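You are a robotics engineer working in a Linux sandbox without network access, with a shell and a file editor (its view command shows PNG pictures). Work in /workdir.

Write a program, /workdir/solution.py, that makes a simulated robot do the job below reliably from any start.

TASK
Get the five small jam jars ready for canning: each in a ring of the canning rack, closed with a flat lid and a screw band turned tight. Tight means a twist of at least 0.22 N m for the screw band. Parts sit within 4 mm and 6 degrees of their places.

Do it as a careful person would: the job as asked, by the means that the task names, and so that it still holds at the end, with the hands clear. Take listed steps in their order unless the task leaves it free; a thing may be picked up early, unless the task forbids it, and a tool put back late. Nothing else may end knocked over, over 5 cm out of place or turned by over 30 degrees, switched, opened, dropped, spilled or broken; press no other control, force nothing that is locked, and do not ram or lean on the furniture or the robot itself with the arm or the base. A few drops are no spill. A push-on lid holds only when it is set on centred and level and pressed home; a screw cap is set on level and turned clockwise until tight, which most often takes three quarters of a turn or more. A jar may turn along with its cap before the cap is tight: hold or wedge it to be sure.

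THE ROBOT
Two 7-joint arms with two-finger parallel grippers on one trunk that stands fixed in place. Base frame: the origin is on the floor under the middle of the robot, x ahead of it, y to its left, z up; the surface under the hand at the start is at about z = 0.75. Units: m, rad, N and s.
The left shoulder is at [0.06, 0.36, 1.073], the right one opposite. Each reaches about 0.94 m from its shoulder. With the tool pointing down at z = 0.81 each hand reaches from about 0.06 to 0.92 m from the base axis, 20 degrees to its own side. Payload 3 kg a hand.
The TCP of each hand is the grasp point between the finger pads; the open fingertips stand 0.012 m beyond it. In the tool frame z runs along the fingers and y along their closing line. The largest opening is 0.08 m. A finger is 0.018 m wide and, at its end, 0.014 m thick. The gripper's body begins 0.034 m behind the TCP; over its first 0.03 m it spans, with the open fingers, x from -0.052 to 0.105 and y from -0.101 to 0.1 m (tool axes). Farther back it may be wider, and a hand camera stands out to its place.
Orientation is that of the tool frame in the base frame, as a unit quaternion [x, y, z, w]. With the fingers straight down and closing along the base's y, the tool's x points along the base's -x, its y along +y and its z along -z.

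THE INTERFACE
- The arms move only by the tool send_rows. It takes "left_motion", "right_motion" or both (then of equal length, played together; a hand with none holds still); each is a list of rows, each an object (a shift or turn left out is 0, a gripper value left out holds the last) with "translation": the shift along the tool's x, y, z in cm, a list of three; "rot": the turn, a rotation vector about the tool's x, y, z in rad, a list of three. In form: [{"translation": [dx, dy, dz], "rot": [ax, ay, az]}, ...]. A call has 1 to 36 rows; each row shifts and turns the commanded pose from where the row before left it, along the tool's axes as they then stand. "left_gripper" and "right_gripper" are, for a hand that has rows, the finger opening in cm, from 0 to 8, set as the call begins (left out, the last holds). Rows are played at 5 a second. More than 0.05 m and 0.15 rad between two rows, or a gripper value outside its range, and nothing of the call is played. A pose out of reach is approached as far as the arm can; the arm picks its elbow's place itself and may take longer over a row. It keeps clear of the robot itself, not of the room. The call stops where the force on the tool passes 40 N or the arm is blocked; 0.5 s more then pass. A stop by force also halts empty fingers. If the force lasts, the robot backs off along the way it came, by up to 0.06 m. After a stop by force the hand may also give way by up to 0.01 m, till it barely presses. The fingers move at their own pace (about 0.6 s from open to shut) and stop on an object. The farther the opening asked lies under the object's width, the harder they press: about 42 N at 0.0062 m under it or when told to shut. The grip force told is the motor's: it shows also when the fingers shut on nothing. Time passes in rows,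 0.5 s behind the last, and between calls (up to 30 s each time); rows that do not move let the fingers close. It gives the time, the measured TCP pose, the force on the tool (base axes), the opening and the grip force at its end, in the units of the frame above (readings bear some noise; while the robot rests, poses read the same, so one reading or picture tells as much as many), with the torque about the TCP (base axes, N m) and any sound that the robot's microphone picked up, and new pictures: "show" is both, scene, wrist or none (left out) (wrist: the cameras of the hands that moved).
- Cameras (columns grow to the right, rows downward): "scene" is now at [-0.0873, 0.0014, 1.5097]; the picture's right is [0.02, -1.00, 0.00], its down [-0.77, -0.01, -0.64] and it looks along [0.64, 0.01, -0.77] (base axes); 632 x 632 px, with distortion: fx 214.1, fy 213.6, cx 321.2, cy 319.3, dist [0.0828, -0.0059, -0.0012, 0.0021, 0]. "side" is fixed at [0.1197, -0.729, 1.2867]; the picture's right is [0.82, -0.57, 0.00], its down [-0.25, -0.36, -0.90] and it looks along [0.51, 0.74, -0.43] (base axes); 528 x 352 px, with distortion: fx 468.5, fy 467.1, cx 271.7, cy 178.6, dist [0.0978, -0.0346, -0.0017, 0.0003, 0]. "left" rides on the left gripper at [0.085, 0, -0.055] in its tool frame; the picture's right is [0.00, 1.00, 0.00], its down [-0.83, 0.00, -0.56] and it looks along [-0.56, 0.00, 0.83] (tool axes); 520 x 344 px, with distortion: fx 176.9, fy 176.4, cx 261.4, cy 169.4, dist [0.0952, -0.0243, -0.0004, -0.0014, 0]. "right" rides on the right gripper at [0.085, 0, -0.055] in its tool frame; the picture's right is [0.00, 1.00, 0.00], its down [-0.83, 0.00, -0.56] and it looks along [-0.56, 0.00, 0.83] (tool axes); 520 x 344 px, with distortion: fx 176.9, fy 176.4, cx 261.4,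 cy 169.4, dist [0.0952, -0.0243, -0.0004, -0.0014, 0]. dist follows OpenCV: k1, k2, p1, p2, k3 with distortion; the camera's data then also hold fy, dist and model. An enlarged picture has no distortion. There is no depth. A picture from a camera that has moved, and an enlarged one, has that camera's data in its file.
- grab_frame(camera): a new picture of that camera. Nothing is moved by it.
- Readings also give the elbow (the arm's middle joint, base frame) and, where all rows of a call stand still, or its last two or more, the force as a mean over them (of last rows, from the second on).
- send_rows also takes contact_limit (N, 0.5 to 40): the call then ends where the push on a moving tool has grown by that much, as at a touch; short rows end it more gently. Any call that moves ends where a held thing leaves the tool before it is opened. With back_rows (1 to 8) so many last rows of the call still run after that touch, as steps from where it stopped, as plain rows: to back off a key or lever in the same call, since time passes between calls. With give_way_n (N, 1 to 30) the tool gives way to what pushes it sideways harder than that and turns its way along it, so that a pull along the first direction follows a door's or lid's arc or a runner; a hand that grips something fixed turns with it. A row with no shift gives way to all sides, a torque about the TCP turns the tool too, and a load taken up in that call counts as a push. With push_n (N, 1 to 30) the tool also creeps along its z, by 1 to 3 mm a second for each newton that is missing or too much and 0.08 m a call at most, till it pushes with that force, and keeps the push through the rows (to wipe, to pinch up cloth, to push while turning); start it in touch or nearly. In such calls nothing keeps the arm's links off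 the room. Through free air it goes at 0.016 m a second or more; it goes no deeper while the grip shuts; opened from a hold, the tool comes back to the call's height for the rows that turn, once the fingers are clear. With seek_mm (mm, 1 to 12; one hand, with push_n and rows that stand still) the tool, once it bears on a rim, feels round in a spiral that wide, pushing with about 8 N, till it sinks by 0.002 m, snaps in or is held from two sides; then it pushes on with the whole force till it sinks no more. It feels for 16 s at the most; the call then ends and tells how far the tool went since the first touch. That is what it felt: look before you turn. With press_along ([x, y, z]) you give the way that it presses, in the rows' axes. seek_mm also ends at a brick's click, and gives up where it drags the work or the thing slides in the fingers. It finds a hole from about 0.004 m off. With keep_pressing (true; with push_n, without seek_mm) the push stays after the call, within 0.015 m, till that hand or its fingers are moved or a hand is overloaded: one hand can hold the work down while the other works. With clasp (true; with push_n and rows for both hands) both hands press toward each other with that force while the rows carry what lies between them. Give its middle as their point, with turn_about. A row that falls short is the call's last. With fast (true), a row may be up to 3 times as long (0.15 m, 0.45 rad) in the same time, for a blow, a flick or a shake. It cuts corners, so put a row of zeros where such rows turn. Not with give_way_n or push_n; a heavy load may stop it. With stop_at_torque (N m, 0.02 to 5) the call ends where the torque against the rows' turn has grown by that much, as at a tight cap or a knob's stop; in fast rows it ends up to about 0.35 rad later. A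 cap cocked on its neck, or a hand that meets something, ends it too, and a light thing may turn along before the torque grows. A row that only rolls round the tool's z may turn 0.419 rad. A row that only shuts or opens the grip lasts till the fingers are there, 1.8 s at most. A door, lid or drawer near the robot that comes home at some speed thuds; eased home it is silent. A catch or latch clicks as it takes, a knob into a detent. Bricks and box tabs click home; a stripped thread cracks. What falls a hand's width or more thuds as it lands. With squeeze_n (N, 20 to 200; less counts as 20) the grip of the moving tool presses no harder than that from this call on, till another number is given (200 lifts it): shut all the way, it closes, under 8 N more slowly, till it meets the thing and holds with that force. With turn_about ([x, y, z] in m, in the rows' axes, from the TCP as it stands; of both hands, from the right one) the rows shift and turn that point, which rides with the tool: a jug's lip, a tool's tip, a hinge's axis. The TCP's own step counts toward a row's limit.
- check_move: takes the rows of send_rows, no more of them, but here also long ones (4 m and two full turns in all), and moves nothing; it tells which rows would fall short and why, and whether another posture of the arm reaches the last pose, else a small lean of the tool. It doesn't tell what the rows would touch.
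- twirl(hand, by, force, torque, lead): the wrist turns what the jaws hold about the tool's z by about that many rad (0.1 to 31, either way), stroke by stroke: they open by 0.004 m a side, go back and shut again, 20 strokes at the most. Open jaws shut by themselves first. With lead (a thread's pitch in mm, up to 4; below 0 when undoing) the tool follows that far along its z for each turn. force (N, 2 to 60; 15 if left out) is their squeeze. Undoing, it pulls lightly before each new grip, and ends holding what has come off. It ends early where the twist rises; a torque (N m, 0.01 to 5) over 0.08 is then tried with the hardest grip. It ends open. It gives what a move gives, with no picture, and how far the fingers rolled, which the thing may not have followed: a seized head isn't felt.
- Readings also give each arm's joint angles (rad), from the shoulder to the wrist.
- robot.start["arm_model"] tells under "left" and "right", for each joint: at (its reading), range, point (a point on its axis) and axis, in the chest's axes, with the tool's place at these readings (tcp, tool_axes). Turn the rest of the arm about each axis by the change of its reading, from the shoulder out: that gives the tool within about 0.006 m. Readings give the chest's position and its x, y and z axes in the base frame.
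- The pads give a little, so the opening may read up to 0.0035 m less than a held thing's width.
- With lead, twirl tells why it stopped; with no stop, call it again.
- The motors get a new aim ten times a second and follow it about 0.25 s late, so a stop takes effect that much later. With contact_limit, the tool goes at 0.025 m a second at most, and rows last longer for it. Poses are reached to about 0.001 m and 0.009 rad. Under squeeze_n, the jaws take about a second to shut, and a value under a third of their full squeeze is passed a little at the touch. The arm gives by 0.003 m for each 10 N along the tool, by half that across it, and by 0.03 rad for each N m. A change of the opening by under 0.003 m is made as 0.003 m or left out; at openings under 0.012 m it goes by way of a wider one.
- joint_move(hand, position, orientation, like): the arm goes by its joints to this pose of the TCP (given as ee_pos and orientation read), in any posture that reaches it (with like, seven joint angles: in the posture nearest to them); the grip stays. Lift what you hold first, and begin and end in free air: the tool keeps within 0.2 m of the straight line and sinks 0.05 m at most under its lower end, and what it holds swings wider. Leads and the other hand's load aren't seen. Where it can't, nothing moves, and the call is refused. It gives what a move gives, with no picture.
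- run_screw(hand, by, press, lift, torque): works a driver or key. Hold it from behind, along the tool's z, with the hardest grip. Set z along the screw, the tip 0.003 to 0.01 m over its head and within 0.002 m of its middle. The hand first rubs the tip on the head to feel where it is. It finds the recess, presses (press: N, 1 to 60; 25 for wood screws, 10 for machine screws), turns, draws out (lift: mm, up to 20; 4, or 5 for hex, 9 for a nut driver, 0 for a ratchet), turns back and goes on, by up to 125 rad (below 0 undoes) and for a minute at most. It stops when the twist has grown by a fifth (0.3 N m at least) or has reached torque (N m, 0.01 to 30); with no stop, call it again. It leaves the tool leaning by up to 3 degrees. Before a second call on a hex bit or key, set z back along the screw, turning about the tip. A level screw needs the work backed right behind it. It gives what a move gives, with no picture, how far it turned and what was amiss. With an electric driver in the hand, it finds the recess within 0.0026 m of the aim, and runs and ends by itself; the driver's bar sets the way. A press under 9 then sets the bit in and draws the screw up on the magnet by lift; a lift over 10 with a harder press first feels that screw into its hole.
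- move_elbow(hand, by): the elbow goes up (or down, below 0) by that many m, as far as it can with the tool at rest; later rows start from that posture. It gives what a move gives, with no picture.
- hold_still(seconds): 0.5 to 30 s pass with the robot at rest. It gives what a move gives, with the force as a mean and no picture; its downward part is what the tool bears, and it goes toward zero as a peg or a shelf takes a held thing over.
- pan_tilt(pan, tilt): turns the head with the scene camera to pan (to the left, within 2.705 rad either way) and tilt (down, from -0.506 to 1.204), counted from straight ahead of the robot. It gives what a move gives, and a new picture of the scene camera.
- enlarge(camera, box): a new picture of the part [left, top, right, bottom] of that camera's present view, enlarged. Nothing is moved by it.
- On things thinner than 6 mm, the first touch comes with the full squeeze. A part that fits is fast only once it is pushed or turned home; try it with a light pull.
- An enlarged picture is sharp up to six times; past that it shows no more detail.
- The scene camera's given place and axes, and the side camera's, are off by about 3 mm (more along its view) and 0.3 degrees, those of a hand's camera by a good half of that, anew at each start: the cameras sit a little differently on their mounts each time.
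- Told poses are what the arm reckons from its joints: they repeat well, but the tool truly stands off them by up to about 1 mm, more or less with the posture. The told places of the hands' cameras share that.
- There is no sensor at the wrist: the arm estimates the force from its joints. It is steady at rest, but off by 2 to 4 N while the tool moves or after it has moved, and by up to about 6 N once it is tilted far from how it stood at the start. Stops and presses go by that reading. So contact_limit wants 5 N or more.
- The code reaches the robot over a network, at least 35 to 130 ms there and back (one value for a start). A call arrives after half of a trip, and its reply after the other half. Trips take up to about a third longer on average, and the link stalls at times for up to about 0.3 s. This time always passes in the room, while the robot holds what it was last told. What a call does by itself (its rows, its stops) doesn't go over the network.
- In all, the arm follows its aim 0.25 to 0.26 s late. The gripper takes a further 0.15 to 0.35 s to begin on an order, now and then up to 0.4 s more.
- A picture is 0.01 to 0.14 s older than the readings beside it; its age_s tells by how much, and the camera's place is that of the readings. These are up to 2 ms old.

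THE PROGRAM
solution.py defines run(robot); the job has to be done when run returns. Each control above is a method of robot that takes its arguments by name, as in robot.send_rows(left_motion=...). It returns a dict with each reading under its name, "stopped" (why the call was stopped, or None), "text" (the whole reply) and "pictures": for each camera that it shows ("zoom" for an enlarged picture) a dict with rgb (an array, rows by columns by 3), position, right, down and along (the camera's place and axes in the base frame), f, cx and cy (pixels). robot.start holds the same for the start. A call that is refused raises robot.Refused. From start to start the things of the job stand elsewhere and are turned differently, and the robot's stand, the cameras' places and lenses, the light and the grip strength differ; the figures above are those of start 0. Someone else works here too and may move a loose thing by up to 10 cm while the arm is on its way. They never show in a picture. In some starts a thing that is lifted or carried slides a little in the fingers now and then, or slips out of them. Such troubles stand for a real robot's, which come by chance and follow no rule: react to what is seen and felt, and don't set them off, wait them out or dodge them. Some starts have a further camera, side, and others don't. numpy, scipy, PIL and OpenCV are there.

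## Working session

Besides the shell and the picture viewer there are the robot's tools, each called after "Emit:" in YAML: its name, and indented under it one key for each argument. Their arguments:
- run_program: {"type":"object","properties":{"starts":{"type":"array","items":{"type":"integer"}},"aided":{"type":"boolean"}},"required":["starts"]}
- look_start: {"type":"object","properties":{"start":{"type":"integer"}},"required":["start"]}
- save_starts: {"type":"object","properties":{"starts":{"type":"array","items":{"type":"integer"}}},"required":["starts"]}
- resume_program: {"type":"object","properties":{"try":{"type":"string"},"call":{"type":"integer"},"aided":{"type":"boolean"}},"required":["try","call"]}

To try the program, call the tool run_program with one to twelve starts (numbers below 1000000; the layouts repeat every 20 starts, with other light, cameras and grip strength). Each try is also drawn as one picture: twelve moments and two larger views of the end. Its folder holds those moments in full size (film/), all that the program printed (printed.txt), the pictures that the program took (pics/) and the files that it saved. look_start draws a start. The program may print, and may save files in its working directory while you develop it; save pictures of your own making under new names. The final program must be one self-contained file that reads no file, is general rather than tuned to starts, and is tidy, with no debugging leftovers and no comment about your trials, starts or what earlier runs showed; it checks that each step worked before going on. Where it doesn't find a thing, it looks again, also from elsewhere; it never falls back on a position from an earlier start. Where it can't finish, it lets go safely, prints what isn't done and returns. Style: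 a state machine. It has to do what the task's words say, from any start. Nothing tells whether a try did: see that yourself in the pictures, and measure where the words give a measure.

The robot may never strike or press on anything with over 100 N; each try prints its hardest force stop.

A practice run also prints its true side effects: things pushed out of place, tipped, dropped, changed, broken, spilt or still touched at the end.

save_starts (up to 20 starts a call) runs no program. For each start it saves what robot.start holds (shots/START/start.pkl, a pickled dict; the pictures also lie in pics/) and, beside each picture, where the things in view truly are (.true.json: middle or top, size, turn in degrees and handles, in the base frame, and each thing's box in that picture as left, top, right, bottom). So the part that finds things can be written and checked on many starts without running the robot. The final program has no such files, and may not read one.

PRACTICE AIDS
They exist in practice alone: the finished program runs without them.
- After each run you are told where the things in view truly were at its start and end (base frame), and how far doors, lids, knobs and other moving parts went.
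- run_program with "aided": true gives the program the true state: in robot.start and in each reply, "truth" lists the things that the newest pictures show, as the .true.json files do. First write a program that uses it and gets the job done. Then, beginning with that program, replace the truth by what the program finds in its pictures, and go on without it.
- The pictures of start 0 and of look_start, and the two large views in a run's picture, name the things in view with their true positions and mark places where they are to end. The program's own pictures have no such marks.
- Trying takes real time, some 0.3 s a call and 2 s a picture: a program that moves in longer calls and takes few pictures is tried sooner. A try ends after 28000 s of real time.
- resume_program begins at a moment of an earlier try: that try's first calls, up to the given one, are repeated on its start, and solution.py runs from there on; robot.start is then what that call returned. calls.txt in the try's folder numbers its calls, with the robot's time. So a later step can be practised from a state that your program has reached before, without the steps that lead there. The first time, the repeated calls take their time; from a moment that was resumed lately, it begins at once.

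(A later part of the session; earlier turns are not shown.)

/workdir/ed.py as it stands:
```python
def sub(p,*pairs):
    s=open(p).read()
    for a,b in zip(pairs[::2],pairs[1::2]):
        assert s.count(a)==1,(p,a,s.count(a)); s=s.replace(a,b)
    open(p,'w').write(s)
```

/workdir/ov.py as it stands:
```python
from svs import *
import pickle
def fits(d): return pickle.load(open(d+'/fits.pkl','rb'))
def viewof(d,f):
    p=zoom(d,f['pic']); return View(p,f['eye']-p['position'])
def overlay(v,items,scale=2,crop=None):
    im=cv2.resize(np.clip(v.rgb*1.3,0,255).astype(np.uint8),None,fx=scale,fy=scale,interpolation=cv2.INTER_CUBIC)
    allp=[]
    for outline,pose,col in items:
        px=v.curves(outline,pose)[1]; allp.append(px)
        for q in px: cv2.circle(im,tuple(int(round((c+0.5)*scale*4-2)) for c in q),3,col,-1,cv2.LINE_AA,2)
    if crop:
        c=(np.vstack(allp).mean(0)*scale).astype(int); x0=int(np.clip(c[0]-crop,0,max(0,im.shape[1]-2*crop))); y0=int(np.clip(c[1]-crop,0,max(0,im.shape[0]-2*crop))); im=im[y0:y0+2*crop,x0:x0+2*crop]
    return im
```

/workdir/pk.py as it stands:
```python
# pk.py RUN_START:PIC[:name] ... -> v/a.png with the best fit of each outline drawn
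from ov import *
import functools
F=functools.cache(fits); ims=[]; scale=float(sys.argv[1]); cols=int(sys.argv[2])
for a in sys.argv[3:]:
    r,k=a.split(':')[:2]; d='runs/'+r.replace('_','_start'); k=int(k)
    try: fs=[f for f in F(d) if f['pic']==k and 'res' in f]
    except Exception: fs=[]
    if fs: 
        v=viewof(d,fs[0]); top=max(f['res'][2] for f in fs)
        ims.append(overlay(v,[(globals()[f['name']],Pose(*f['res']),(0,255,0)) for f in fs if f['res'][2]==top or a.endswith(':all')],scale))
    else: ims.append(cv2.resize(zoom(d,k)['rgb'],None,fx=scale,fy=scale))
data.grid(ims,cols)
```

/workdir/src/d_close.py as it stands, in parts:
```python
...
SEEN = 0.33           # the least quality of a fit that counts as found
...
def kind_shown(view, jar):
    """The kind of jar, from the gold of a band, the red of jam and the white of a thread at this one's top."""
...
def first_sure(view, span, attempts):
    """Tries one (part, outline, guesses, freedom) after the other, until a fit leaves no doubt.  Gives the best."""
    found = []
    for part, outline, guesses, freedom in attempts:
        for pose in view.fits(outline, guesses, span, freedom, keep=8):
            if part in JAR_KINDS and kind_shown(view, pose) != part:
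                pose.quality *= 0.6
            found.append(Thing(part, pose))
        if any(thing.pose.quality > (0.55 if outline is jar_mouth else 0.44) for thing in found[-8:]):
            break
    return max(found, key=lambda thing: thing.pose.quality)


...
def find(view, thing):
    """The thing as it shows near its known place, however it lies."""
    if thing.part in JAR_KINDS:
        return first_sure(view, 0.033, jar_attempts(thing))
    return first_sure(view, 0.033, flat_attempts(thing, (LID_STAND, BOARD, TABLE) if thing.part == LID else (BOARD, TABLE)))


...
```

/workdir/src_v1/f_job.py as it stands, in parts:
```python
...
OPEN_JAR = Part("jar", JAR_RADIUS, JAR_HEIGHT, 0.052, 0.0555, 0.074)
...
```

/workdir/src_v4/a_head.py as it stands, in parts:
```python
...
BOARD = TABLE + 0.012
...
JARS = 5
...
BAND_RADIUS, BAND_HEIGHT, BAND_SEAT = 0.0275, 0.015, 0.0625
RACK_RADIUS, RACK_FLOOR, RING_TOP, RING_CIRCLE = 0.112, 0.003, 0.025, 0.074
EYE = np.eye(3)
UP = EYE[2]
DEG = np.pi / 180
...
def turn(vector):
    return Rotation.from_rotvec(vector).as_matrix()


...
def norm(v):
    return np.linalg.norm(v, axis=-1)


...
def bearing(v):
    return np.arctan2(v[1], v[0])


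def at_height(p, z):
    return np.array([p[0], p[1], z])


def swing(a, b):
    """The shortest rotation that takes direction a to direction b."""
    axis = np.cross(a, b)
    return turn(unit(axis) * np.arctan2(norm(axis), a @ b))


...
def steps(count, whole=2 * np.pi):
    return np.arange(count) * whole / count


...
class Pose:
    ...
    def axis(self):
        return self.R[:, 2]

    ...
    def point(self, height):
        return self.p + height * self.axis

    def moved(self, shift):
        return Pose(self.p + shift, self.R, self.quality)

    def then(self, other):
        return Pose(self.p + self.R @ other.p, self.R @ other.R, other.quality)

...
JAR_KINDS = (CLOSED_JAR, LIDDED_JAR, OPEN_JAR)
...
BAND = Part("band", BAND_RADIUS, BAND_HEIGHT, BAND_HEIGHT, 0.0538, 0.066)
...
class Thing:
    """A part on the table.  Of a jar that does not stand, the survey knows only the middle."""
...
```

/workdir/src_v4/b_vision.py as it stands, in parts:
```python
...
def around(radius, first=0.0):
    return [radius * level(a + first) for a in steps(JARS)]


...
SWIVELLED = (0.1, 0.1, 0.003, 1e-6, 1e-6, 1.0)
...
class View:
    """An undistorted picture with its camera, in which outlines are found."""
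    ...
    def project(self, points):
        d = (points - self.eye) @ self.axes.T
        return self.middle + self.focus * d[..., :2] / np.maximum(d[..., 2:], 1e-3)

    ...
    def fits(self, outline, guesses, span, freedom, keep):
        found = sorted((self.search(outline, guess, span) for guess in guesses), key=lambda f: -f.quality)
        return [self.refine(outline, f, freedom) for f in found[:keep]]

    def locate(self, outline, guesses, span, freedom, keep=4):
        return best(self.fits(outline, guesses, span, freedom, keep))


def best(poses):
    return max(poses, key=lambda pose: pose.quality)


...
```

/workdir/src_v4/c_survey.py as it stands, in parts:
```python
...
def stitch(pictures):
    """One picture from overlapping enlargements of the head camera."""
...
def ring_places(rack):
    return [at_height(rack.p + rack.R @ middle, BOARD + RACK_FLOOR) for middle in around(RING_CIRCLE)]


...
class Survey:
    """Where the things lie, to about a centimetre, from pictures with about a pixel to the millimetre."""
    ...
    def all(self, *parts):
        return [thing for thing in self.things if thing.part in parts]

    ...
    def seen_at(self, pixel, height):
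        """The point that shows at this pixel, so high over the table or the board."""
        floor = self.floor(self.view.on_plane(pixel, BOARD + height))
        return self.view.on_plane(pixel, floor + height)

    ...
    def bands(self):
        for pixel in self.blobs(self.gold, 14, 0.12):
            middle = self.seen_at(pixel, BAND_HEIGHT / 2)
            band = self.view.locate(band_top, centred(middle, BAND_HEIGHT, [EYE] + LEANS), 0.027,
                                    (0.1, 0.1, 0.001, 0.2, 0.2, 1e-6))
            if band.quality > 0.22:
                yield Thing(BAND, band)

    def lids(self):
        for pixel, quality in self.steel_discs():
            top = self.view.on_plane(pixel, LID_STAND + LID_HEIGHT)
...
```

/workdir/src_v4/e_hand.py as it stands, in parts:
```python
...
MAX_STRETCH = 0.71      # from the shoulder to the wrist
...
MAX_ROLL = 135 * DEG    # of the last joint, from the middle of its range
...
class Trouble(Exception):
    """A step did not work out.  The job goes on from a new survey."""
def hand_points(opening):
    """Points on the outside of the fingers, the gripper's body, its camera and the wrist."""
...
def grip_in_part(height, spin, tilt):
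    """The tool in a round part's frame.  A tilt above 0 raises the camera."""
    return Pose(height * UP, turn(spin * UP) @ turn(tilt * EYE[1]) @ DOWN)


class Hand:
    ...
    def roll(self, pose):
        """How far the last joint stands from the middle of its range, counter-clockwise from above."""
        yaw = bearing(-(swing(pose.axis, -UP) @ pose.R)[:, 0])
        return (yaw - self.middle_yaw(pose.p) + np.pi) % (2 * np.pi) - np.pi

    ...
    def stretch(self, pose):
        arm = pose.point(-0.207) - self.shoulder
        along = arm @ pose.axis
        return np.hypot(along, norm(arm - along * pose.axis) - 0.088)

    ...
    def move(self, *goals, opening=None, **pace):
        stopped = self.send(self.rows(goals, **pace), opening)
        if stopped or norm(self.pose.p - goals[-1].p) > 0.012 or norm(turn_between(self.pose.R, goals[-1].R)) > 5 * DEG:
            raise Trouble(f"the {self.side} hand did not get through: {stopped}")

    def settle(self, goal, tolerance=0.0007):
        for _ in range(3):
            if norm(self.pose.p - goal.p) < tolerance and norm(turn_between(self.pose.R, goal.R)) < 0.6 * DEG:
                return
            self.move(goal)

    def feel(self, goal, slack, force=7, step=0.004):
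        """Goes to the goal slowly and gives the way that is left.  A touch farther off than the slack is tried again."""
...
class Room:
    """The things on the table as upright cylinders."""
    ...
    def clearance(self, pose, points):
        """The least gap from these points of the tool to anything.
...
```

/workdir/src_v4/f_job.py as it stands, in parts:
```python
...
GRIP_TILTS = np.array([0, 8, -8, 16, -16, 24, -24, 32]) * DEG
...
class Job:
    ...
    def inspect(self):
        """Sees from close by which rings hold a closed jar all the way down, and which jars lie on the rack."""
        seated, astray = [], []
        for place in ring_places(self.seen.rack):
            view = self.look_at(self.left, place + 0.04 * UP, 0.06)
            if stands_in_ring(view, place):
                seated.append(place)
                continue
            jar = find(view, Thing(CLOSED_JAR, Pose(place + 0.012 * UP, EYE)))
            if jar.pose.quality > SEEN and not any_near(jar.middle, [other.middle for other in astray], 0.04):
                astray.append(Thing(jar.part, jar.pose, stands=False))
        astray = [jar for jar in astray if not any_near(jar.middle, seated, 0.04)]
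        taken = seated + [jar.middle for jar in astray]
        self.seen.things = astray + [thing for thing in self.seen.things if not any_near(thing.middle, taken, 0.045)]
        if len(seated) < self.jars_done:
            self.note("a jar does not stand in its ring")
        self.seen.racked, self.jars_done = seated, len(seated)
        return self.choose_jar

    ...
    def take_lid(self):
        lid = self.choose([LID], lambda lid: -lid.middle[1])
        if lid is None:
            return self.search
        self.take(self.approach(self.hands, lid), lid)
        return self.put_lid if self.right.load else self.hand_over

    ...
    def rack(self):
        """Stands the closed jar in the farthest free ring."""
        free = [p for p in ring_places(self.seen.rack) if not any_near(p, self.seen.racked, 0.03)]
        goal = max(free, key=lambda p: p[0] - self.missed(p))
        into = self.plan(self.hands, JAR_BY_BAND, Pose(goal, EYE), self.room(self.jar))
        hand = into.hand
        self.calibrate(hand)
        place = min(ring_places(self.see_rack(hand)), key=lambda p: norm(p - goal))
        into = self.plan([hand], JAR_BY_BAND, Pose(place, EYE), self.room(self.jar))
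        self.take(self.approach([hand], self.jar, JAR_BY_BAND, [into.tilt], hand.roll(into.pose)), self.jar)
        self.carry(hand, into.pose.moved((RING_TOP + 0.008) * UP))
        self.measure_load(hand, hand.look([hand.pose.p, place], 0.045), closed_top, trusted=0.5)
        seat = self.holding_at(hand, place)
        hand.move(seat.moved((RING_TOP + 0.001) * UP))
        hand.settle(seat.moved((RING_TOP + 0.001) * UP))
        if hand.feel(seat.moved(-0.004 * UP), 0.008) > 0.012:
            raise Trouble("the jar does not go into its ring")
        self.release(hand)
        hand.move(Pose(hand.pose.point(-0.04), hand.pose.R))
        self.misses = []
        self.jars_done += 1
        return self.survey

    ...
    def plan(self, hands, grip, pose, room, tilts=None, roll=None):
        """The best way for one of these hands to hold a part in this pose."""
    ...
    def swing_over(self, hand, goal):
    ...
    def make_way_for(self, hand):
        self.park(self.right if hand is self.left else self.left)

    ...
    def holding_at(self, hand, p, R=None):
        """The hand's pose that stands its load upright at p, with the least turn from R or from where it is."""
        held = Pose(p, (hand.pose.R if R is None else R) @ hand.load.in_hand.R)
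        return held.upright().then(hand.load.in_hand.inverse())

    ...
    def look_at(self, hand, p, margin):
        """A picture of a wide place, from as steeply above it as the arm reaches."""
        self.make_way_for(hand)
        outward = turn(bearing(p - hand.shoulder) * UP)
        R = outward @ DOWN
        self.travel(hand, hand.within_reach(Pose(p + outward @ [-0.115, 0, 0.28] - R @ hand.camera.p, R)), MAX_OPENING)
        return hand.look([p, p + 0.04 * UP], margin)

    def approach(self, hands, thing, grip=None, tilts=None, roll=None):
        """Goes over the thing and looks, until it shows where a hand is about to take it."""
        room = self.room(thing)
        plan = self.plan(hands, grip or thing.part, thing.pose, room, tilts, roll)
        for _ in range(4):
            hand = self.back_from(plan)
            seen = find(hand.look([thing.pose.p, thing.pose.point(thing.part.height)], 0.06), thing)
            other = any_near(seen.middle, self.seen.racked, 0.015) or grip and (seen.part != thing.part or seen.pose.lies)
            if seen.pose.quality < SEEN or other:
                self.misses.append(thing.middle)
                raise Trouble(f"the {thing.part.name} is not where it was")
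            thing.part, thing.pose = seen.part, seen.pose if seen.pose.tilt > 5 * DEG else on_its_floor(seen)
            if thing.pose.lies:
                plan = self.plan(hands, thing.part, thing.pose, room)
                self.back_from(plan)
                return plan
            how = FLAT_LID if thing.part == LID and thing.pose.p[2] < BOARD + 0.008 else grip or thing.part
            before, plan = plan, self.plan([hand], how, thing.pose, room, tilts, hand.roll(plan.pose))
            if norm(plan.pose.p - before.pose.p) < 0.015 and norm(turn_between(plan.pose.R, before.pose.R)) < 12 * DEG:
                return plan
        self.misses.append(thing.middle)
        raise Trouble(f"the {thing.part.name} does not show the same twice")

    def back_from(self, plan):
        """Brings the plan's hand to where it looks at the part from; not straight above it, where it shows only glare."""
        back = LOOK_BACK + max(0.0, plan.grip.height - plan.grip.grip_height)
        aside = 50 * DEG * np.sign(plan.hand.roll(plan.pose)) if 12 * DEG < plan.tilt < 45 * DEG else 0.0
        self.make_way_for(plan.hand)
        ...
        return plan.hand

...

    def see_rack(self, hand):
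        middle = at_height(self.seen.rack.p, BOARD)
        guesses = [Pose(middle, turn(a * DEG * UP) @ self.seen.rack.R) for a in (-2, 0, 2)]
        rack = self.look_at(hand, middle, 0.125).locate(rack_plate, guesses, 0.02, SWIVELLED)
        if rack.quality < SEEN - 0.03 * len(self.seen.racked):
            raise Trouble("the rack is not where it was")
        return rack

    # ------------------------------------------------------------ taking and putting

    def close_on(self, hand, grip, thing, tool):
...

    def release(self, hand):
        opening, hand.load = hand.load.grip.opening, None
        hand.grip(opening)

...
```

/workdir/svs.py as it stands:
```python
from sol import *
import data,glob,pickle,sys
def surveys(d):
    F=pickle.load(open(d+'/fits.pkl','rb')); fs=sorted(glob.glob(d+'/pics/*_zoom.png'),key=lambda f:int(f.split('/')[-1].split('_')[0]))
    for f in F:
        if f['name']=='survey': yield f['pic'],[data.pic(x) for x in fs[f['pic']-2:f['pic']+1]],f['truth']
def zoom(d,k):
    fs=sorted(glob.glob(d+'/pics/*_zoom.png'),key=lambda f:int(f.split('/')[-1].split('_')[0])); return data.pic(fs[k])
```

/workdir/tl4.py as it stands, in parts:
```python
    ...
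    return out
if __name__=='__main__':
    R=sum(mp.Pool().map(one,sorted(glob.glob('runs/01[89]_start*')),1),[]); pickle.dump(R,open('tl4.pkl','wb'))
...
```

```bash
cd /workdir && python3 - <<'E'
from ed import sub
sub('src/d_close.py',
'''        for pose in view.fits(outline, guesses, span, freedom, keep=8):
            if part in JAR_KINDS and kind_shown(view, pose) != part:
                pose.quality *= 0.6
            found.append(Thing(part, pose))
        if any(thing.pose.quality > (0.55 if outline is jar_mouth else 0.44) for thing in found[-8:]):
            break
''',
'''        poses = view.fits(outline, guesses, span, freedom, keep=8)
        for pose in poses:
            if part in JAR_KINDS and kind_shown(view, pose) != part:
                pose.quality *= 0.6
        found.append(Thing(part, best(poses)))
        if found[-1].pose.quality > (0.55 if outline is jar_mouth else 0.44):
            break
''')
sub('src/f_job.py',
'''        seated, astray = [], []
        for place''','''        self.see_rack(self.left)
        seated, astray = [], []
        for place''',
'''        place = min(ring_places(self.see_rack(hand)), key=lambda p: norm(p - goal))
''','''        if not self.see_rack(hand):
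            raise Trouble("the rack is not where it was")
        place = min(ring_places(self.seen.rack), key=lambda p: norm(p - goal))
''',
'''        seat = self.holding_at(hand, place)
        hand.move(seat.moved((RING_TOP + 0.001) * UP))
        hand.settle(seat.moved((RING_TOP + 0.001) * UP))
        if hand.feel(seat.moved(-0.004 * UP), 0.008) > 0.012:
            raise Trouble("the jar does not go into its ring")
        self.release(hand)
''','''        self.lower_into_ring(hand, self.holding_at(hand, place))
        self.release(hand)
''',
'''    def see_rack(self, hand):
        middle = at_height(self.seen.rack.p, BOARD)
        guesses = [Pose(middle, turn(a * DEG * UP) @ self.seen.rack.R) for a in (-2, 0, 2)]
        rack = self.look_at(hand, middle, 0.125).locate(rack_plate, guesses, 0.02, SWIVELLED)
        if rack.quality < SEEN - 0.03 * len(self.seen.racked):
            raise Trouble("the rack is not where it was")
        return rack
''','''    def see_rack(self, hand):
        """Measures the rack from above and tells whether it showed."""
        middle = at_height(self.seen.rack.p, BOARD)
        guesses = [Pose(middle, turn(a * UP)) for a in steps(48, 2 * np.pi / JARS)]
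        rack = self.look_at(hand, middle, 0.125).locate(rack_plate, guesses, 0.02, SWIVELLED, keep=5)
        shows = rack.quality > SEEN - 0.03 * len(self.seen.racked)
        if shows:
            self.seen.rack = rack
        return shows
''',
'''    def release(self, hand):''','''    def lower_into_ring(self, hand, seat):
        """Lets the held jar down.  Where it catches on the ring, tries again a little to the side."""
        for shift in [0.0] + around(0.002):
            over = seat.moved(shift + (RING_TOP + 0.001) * UP)
            hand.move(over)
            hand.settle(over)
            if hand.feel(seat.moved(shift - 0.004 * UP), 0.008) < 0.012:
                return
        raise Trouble("the jar does not go into its ring")

    def release(self, hand):''',
'''                plan = self.plan(hands, thing.part, thing.pose, room)
                self.back_from(plan)
''','''                plan = self.plan(hands, thing.part, thing.pose, room)
                self.make_way_for(plan.hand)
                self.swing_over(plan.hand, plan.pose)
                self.back_from(plan)
''')
E
./build.sh dev.py; cat lg.sh; grep -n "no hand gets" -B14 -A12 runs/019_start128/printed.txt | cut -c1-210
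```

```text
#!/bin/sh
# lg.sh RUN START [from-pattern] [n]: log lines
f=$(ls -d /workdir/runs/$1_start$2)/printed.txt
if [ -n "$3" ]; then grep -v '^$' $f | grep -m1 -A${4:-30} -- "$3" | sed -E "s/ +(left|right)_mean force.*//; s/ +(left|right) joints allow[^]]*]//" | cut -c1-${5:-210}; else grep -E '^(==|Trouble|Trace|end|All|Not)' $f | cut -c1-150 | awk '/^==/{printf "%s%s ",substr($2,1,5),$3;next}{print "\n  "$0}'; fi
503-    #395 t814 l n3 gripper=7.4 p[715.7,499.1,857.9] F[-2.5, 2.4, 0.6] w73.7 q-0.0,-0.0 
504-    #396 t817 l n11 contact_limit=7.0 p[715.3,498.,812.4] F[1.1, 1.5, 0.0] w73.7 q-0.0,-0.0 
505-    #397 t819 l n1 gripper=0.0 p[715.8,498.2,812.6] F[-0.7, 3.2, 2.4] w55.1 q-0.0,-0.0 
506-    #398 t821 l n3  p[714.8,498.,836.5] F[-0.5, 1.8, -2.3] w55.1 q-0.0,-0.0 
507-    #399 t826 l n24  p[411.4,-50.3,820.1] F[0.0, 2.3, -2.7] w55.1 q0.3,0.2 
508-    #400 t829 l n10 contact_limit=6.0 p[410.9,-50.3,801.1] F[0.2, 3.6, -2.7] w55.1 q0.3,0.2 stopped in row 10 (left hand): TOUCH, as far along as the tool got stopped in row 10 (left hand)=the force on the 
509-    #401 t830 l n1 gripper=7.4 p[410.9,-50.3,801.1] F[0.3, 3.2, -1.2] w74.1 q0.3,0.2 
510-    #402 t832 l n3  p[410.6,-50.,850.9] F[-0.2, 1.7, -1.0] w74.1 q0.4,0.1 
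511-    #403 t834 l n4  p[410.9,-50.,939.7] F[-0.9, 2.1, -1.0] w74.1 q0.4,0.0 
512-    #404 t836 joint_move left p[320.,580.6,1000.] q-0.1 
513-    #405 t840 joint_move right p[410.,-49.8,940.4] q0.0 
514-    #406 t841 r n3 gripper=8.0 p[410.3,-50.4,873.4] F[-1.7, -0.5, -1.0] w80.2 q0.0,0.0 
515-  fit pic63 jar_mouth q0.70 p[412.,-49.5,749.8] tilt0.0 err [1.,-0.5,-0.2] tt0
516-== take_lid #407 t841
517:Trouble: no hand gets at the lid
518-== recover #407 t841
519-    #408 t842 r n1 gripper=8.0 p[410.4,-50.3,873.8] F[-1.6, -0.4, -0.9] w80.2 q0.0,0.0 
520-    #409 t844 r n3  p[409.8,-50.6,923.3] F[-1.5, 0.4, -2.0] w80.2 q0.0,-0.0 
521-== survey #409 t844
522-    #410 t845 r n2  p[410.,-50.1,940.1] F[-0.4, 0.9, -2.2] w80.2 q0.0,-0.0 
523-    #411 t848 joint_move right p[319.6,-580.2,999.8] q-0.1 
524-  survey pic66 rack[806.9,87.3] q0.35 racked3 O:(41,-5 q67) (90,39 q71) B:(90,-22 q48) (80,-33 q50) l:(64,-30 q57) (64,-23 q60)
525-== fetch_jar #414 t848
526-    #415 t854 joint_move right p[410.4,-51.1,940.1] q0.1 
527-    #416 t855 r n3 gripper=8.0 p[410.6,-50.7,873.8] F[-1.1, -0.1, -1.1] w80.2 q0.1,0.0 
528-  fit pic67 jar_mouth q0.72 p[411.9,-49.6,750.] tilt0.0 err [0.9,-0.6,-0.] tt0
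529-== take_lid #417 t855
```

```bash
cd /workdir && grep -n "no hand gets" -B12 -A22 runs/019_start132/printed.txt | cut -c1-210
```

```text
596-    #489 t978 r n20  p[411.7,-49.1,883.4] F[1.6, -1.2, 0.3] w46.2 q-0.0,1.0 
597-  fit pic78 lid_top q0.68 p[411.5,-49.4,872.6] tilt0.6 err [0.5,0.6,0.6] tt0
598-  inhand lid p[0.1,-0.4,10.8] was[-0.4,0.,11.4] tilt[0.3 0.1 0. ]
599-  fit pic78 jar_neck q0.89 p[410.8,-49.3,750.1] tilt0.0 err [-0.2,0.7,0.1] tt0
600-    #491 t980 r n4  p[410.9,-49.6,841.5] F[2.0, -2.2, 0.0] w46.2 q-0.0,1.0 
601-    #492 t980 r n1  p[411.5,-48.9,837.2] F[2.7, -1.4, 2.0] w46.2 q-0.1,0.9 
602-    #493 t982 r n1 gripper=6.2 p[411.3,-48.9,837.2] F[2.6, -1.4, 1.6] w62.2 q-0.1,0.9 
603-== check_lid #493 t982
604-    #494 t983 r n1 gripper=6.2 p[410.6,-49.1,874.4] F[2.1, 0.0, -0.1] w62.2 q-0.1,1.0 
605-  fit pic79 lid_top q0.73 p[411.3,-49.3,821.9] tilt0.4 err [0.3,0.7,-0.1] tt0
606-  fit pic79 jar_neck q0.88 p[410.7,-49.3,750.1] tilt0.0 err [-0.3,0.7,0.1] tt0
607-== take_band #495 t983
608:Trouble: no hand gets at the band
609-== recover #495 t983
610-    #496 t984 r n1 gripper=7.8 p[411.1,-49.,874.2] F[1.7, -0.9, 0.0] w78.2 q-0.1,1.0 
611-    #497 t986 r n3  p[410.6,-50.,924.3] F[3.1, -0.5, 1.8] w78.2 q-0.1,1.0 
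612-== survey #497 t986
613-    #498 t987 r n2  p[410.7,-50.,939.6] F[0.9, -0.2, 0.4] w78.2 q-0.1,1.0 
614-    #499 t990 joint_move right p[319.7,-579.4,999.8] q-0.1 
615-  survey pic82 rack[764.7,-2.5] q0.33 racked4 L:(41,-5 q81) B:(86,-44 q43)
616-== fetch_jar #502 t990
617-    #503 t996 joint_move right p[412.1,-48.4,939.9] q0.1 
618-    #504 t997 r n3 gripper=8.0 p[412.6,-50.3,873.9] F[1.1, -1.1, 2.3] w78.2 q0.1,0.0 
619-  fit pic83 lidded_top q0.47 p[412.2,-48.3,750.] tilt1.4 err [0.6,1.1,-0.] tt0
620-== check_lid #505 t997
621-    #506 t999 r n1 gripper=6.2 p[411.8,-49.1,873.9] F[2.0, -1.7, 1.3] w62.2 q0.1,0.0 
622-  fit pic84 lid_top q0.50 p[411.,-49.7,822.2] tilt2.2 err [-0.1,0.2,0.2] tt0
623-  fit pic84 jar_neck q0.82 p[411.6,-48.8,750.1] tilt0.0 err [0.6,1.2,0.1] tt0
624-== take_band #507 t999
625-  plan band right tilt-16 roll-120 cost10.41 stretch0.710
626-    #508 t1005 r n22 gripper=6.6 p[856.4,-445.8,835.3] F[0.5, -3.1, 0.7] w66.2 q-0.4,1.1 
627-  fit pic85 band_top q0.20 p[852.8,-443.9,749.7] tilt3.2 err [4.4,-1.8,-9.8] tt21
628-  fit pic85 band_top q0.20 p[846.,-431.9,770.] tilt16.5 err [-0.2,11.2,10.2] tt21
629-  fit pic85 band_top q0.68 p[848.8,-438.3,760.5] tilt21.1 err [0.8,1.,0.5] tt21
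630-  plan band right tilt-24 roll-101 cost1.19 stretch0.674
```

```bash
cd /workdir && grep -E "survey pic|^== take_(lid|band)|plan (lid|band)" runs/019_start128/printed.txt | cut -c1-230 | head -40; echo; grep -E "survey pic|^== take_(band)|plan (band)" runs/019_start132/printed.txt | cut -c1-230 | tail -14
```

```text
  survey pic2 rack[811.,87.4] q0.38 racked0 O:(73,51 q66) (70,28 q59) (68,42 q51) (82,29 q51) (90,39 q70) B:(84,-13 q40) (90,-22 q49) (80,-33 q50) (69,-40 q58) (73,-14 q42) l:(64,-30 q56) (65,-15 q56) (64,-23 q60) (65,-8 q52) (65,
== take_lid #26 t55
  plan lid right tilt0 roll-16 cost0.35 stretch0.607
  plan lid right tilt0 roll-16 cost0.31 stretch0.610
== take_band #39 t74
  plan band right tilt0 roll-43 cost0.46 stretch0.626
  plan band right tilt0 roll-44 cost0.31 stretch0.627
  survey pic22 rack[806.1,87.2] q0.36 racked1 O:(73,51 q64) (68,42 q49) (82,29 q51) (90,39 q69) B:(84,-13 q40) (90,-22 q48) (80,-33 q51) (69,-40 q57) l:(64,-30 q56) (64,-23 q60) (65,-15 q59) (65,-8 q52)
  survey pic26 rack[805.9,87.] q0.34 racked1 O:(73,51 q65) (68,36 q53) (82,29 q52) (90,39 q70) B:(84,-13 q41) (90,-22 q47) (80,-33 q50) (69,-40 q58) l:(64,-30 q57) (64,-23 q57) (65,-15 q58) (65,-8 q53)
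== take_lid #158 t293
  plan lid right tilt0 roll-11 cost0.34 stretch0.570
  plan lid right tilt0 roll-11 cost0.29 stretch0.572
== take_band #176 t323
  plan band right tilt0 roll-131 cost0.45 stretch0.553
  plan band right tilt0 roll-131 cost0.28 stretch0.554
  survey pic42 rack[806.3,87.1] q0.35 racked2 O:(73,51 q64) (82,29 q51) (90,39 q70) B:(84,-13 q39) (90,-22 q48) (80,-33 q50) l:(64,-30 q57) (64,-23 q58) (65,-15 q58)
== take_lid #278 t579
  plan lid right tilt0 roll-5 cost0.34 stretch0.540
  plan lid right tilt0 roll-5 cost0.27 stretch0.542
== take_band #293 t602
  plan band right tilt-8 roll-22 cost2.56 stretch0.708
  plan band right tilt-8 roll-42 cost2.44 stretch0.705
  plan band right tilt-8 roll-42 cost2.39 stretch0.704
== take_band #305 t630
  plan band right tilt0 roll-45 cost0.25 stretch0.497
  plan band right tilt0 roll-45 cost0.25 stretch0.496
  survey pic60 rack[806.8,87.3] q0.35 racked3 O:(73,51 q64) (90,39 q69) B:(90,-22 q48) (80,-33 q51) l:(64,-30 q57) (64,-23 q61) (90,-4 q22)
== take_lid #407 t841
  survey pic66 rack[806.9,87.3] q0.35 racked3 O:(41,-5 q67) (90,39 q71) B:(90,-22 q48) (80,-33 q50) l:(64,-30 q57) (64,-23 q60)
== take_lid #417 t855
  plan lid right tilt0 roll2 cost0.34 stretch0.517
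  plan lid right tilt0 roll2 cost0.26 stretch0.519
== take_band #430 t875
  plan band right tilt0 roll-47 cost0.33 stretch0.658
  plan band right tilt0 roll-48 cost0.33 stretch0.658
  survey pic81 rack[806.7,87.2] q0.34 racked4 O:(90,39 q69) B:(90,-22 q48) l:(64,-30 q55)
== take_lid #531 t1091
  plan lid right tilt0 roll9 cost0.35 stretch0.503
  plan lid right tilt0 roll9 cost0.25 stretch0.505
== take_band #544 t1114

  plan band right tilt0 roll7 cost0.31 stretch0.611
  survey pic74 rack[764.7,-2.4] q0.32 racked4 O:(84,28 q70) B:(86,-44 q43) l:(61,-39 q69)
== take_band #495 t983
  survey pic82 rack[764.7,-2.5] q0.33 racked4 L:(41,-5 q81) B:(86,-44 q43)
== take_band #507 t999
  plan band right tilt-16 roll-120 cost10.41 stretch0.710
  plan band right tilt-24 roll-101 cost1.19 stretch0.674
  plan band right tilt-16 roll-91 cost1.11 stretch0.683
  plan band right tilt-16 roll-91 cost1.06 stretch0.681
== take_band #523 t1036
  plan band right tilt0 roll-45 cost0.25 stretch0.497
  plan band right tilt0 roll-45 cost0.25 stretch0.496
  survey pic98 rack[764.8,-2.4] q0.33 racked4 C:(41,-5 q52)
  survey pic107 rack[764.5,-2.3] q0.28 racked5
```

```bash
cd /workdir && cat > tp5.py <<'E'
from ov import *
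d='runs/019_start132'
prev=None
class H(Hand):
    def __init__(s,side):
        s.side=side; s.sign=1 if side=='left' else -1; s.shoulder=np.array([0.06,s.sign*0.36,1.073])
for k,pics,T in surveys(d):
    s=Survey(View(stitch(pics)),prev); prev=s
    for b in s.all(BAND):
        if b.middle[0]>0.82:
            t=min([t for t in T if 'band' in t['name']],key=lambda t:norm(b.middle-t['centre']))
            room=Room(s,b); base=Pose(b.pose.p,swing(UP,b.pose.axis)); pts=hand_points(BAND.opening); h=H('right'); res=[]
            for tilt in GRIP_TILTS:
                g=[]
                for spin in steps(36):
                    tool=base.then(grip_in_part(BAND.grip_height,spin,tilt))
                    if max(h.stretch(tool),h.stretch(tool.moved(.06*UP)))<MAX_STRETCH and abs(h.roll(tool))<MAX_ROLL and tool.axis[2]<-.72: g.append(room.clearance(tool,pts))
                res.append(round(1000*max(g)) if g else None)
            print(k,b.middle.round(3),t['centre'],round(b.pose.tilt/DEG),t['tilt'],round(bearing(b.pose.axis)/DEG),'%.2f'%b.pose.quality,res)
E
python3 tp5.py
```

```text
2 [ 0.861 -0.443  0.758] [0.848, -0.442, 0.767] 19 21 -97 0.41 [None, -34, -34, -7, -7, -10, -10, -14]
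20 [ 0.861 -0.443  0.758] [0.848, -0.442, 0.767] 19 21 -96 0.41 [None, -34, -34, -7, -7, -9, -9, -14]
24 [ 0.861 -0.443  0.758] [0.848, -0.442, 0.767] 19 21 -96 0.42 [None, -34, -34, -7, -7, -10, -10, -14]
40 [ 0.861 -0.443  0.758] [0.848, -0.442, 0.767] 18 21 -97 0.41 [None, -28, -28, -7, -7, -10, -10, -14]
58 [ 0.861 -0.443  0.758] [0.848, -0.442, 0.767] 18 21 -96 0.42 [None, -33, -33, -15, -15, -9, -9, -13]
74 [ 0.861 -0.443  0.758] [0.848, -0.442, 0.767] 18 21 -96 0.43 [None, -33, -33, -15, -15, -9, -9, -13]
82 [ 0.861 -0.443  0.758] [0.848, -0.442, 0.767] 18 21 -96 0.43 [None, -34, -34, -6, -6, -9, -9, -14]
```

```bash
cd /workdir && python3 - <<'E'
from ed import sub
sub('src/c_survey.py',
'''            if band.quality > 0.22:
                yield Thing(BAND, band)
''','''            if band.quality > 0.22:
                middle = band.point(BAND_HEIGHT / 2)
                propped = self.seen_at(self.view.project(middle), BAND_HEIGHT / 2 + BAND_RADIUS * np.sin(band.tilt))
                yield Thing(BAND, band.moved(propped - middle))
''')
sub('src/f_job.py','''lambda lid: -lid.middle[1])''','''lambda lid: 0.5 * (lid.pose.quality < SEEN) - lid.middle[1])''')
E
./build.sh dev.py; python3 tp5.py; cat > tl5.py <<'E'
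from ov import *
import multiprocessing as mp, time
cv2.setNumThreads(1)
def one(a):
    d,k=a; f=[f for f in fits(d) if f['pic']==k and 'res' in f and f['name']!='band_top'][0]
    v=viewof(d,f); g=Pose(*f['guess']); j=min([t for t in f['truth'] if 'jar' in t['name']],key=lambda t:norm(g.point(.037)-t['centre'])); c=np.array(j['centre'])
    t0=time.time(); s=find(v,Thing(OPEN_JAR,Pose(c-0.035*UP+[0.005,-0.004,0],EYE),False))
    return d[5:],k,j['tilt'],j['yaw'],s.part.name,'q%.2f'%s.pose.quality,round(s.pose.tilt/DEG),round(bearing(s.pose.axis)/DEG),(1000*(s.pose.point(.037)-c)).round(),round(time.time()-t0)
if __name__=='__main__':
    A=[('runs/'+a.split(':')[0].replace('_','_start'),int(a.split(':')[1])) for a in sys.argv[1:]]
    for r in mp.Pool().imap(one,A): print(*r,flush=True)
E
grep -E "Trouble|fit pic.*q0.[0-3]" runs/019_start122/printed.txt | cut -c1-120 | awk '{print $2,$1}' | uniq | head -40 | tr '\n' ' '; time python3 tl5.py 019_126:3 018_106:3 013_60:63 019_122:120 019_122:102 019_122:62 019_133:3 019_136:63 017_88:32 017_88:71 018_104:4
```

```text
2 [ 0.85  -0.438  0.766] [0.848, -0.442, 0.767] 19 21 -97 0.41 [None, 7, 7, 10, 10, 10, 10, 8]
20 [ 0.85  -0.438  0.766] [0.848, -0.442, 0.767] 19 21 -96 0.41 [None, 10, 10, 11, 11, 12, 12, 8]
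24 [ 0.85  -0.438  0.766] [0.848, -0.442, 0.767] 19 21 -96 0.42 [None, 10, 10, 11, 11, 12, 12, 8]
40 [ 0.85  -0.438  0.766] [0.848, -0.442, 0.767] 18 21 -97 0.41 [None, 10, 10, 11, 11, 12, 12, 8]
58 [ 0.85  -0.438  0.766] [0.848, -0.442, 0.767] 18 21 -96 0.42 [None, 10, 10, 11, 11, 11, 11, 7]
74 [ 0.85  -0.438  0.766] [0.848, -0.442, 0.767] 18 21 -96 0.43 [None, 10, 10, 11, 11, 11, 11, 7]
82 [ 0.85  -0.438  0.766] [0.848, -0.442, 0.767] 18 21 -96 0.43 [None, 10, 10, 11, 11, 11, 11, 7]
pic3 fit the Trouble: pic21 fit the Trouble: pic34 fit the Trouble: pic38 fit pic39 fit pic54 fit the Trouble: pic58 fit pic62 fit pic72 fit pic73 fit pic78 fit the Trouble: pic82 fit pic92 fit pic98 fit the Trouble: pic112 fit the Trouble: pic119 fit pic120 fit the Trouble: 019_start126 3 90 94.0 open jar q0.57 90 -176 [-5.  1.  2.] 11
018_start106 3 90 94.0 open jar q0.44 90 -175 [-1.  1.  1.] 29
013_start60 63 90 -72.0 closed jar q0.41 88 -162 [-1. -1.  1.] 22
019_start122 120 0 38.0 closed jar q0.39 1 29 [-0. -0. -0.] 32
019_start122 102 0 45.0 open jar q0.56 1 99 [-0. -2. -3.] 0
019_start122 62 90 45.0 open jar q0.55 90 -45 [ 0. -1.  1.] 10
019_start133 3 90 -91.0 open jar q0.57 90 179 [ 2. -2. -4.] 10
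019_start136 63 90 118.0 closed jar q0.42 93 27 [-4. -0.  4.] 23
017_start88 32 0 74.0 jar with a lid q0.54 3 -76 [ 0.  3. 14.] 8
017_start88 71 0 113.0 jar with a lid q0.56 4 -151 [ 2.  1. 14.] 7
018_start104 4 15 -125.0 open jar q0.56 15 175 [0. 1. 0.] 8
real	1m25.875s
user	2m39.860s
sys	0m0.640s
```

```bash
cd /workdir && python3 pk.py 1 2 017_88:32:all 017_88:71:all 019_122:120:all 019_122:119:all
```

```text
(no output)
```

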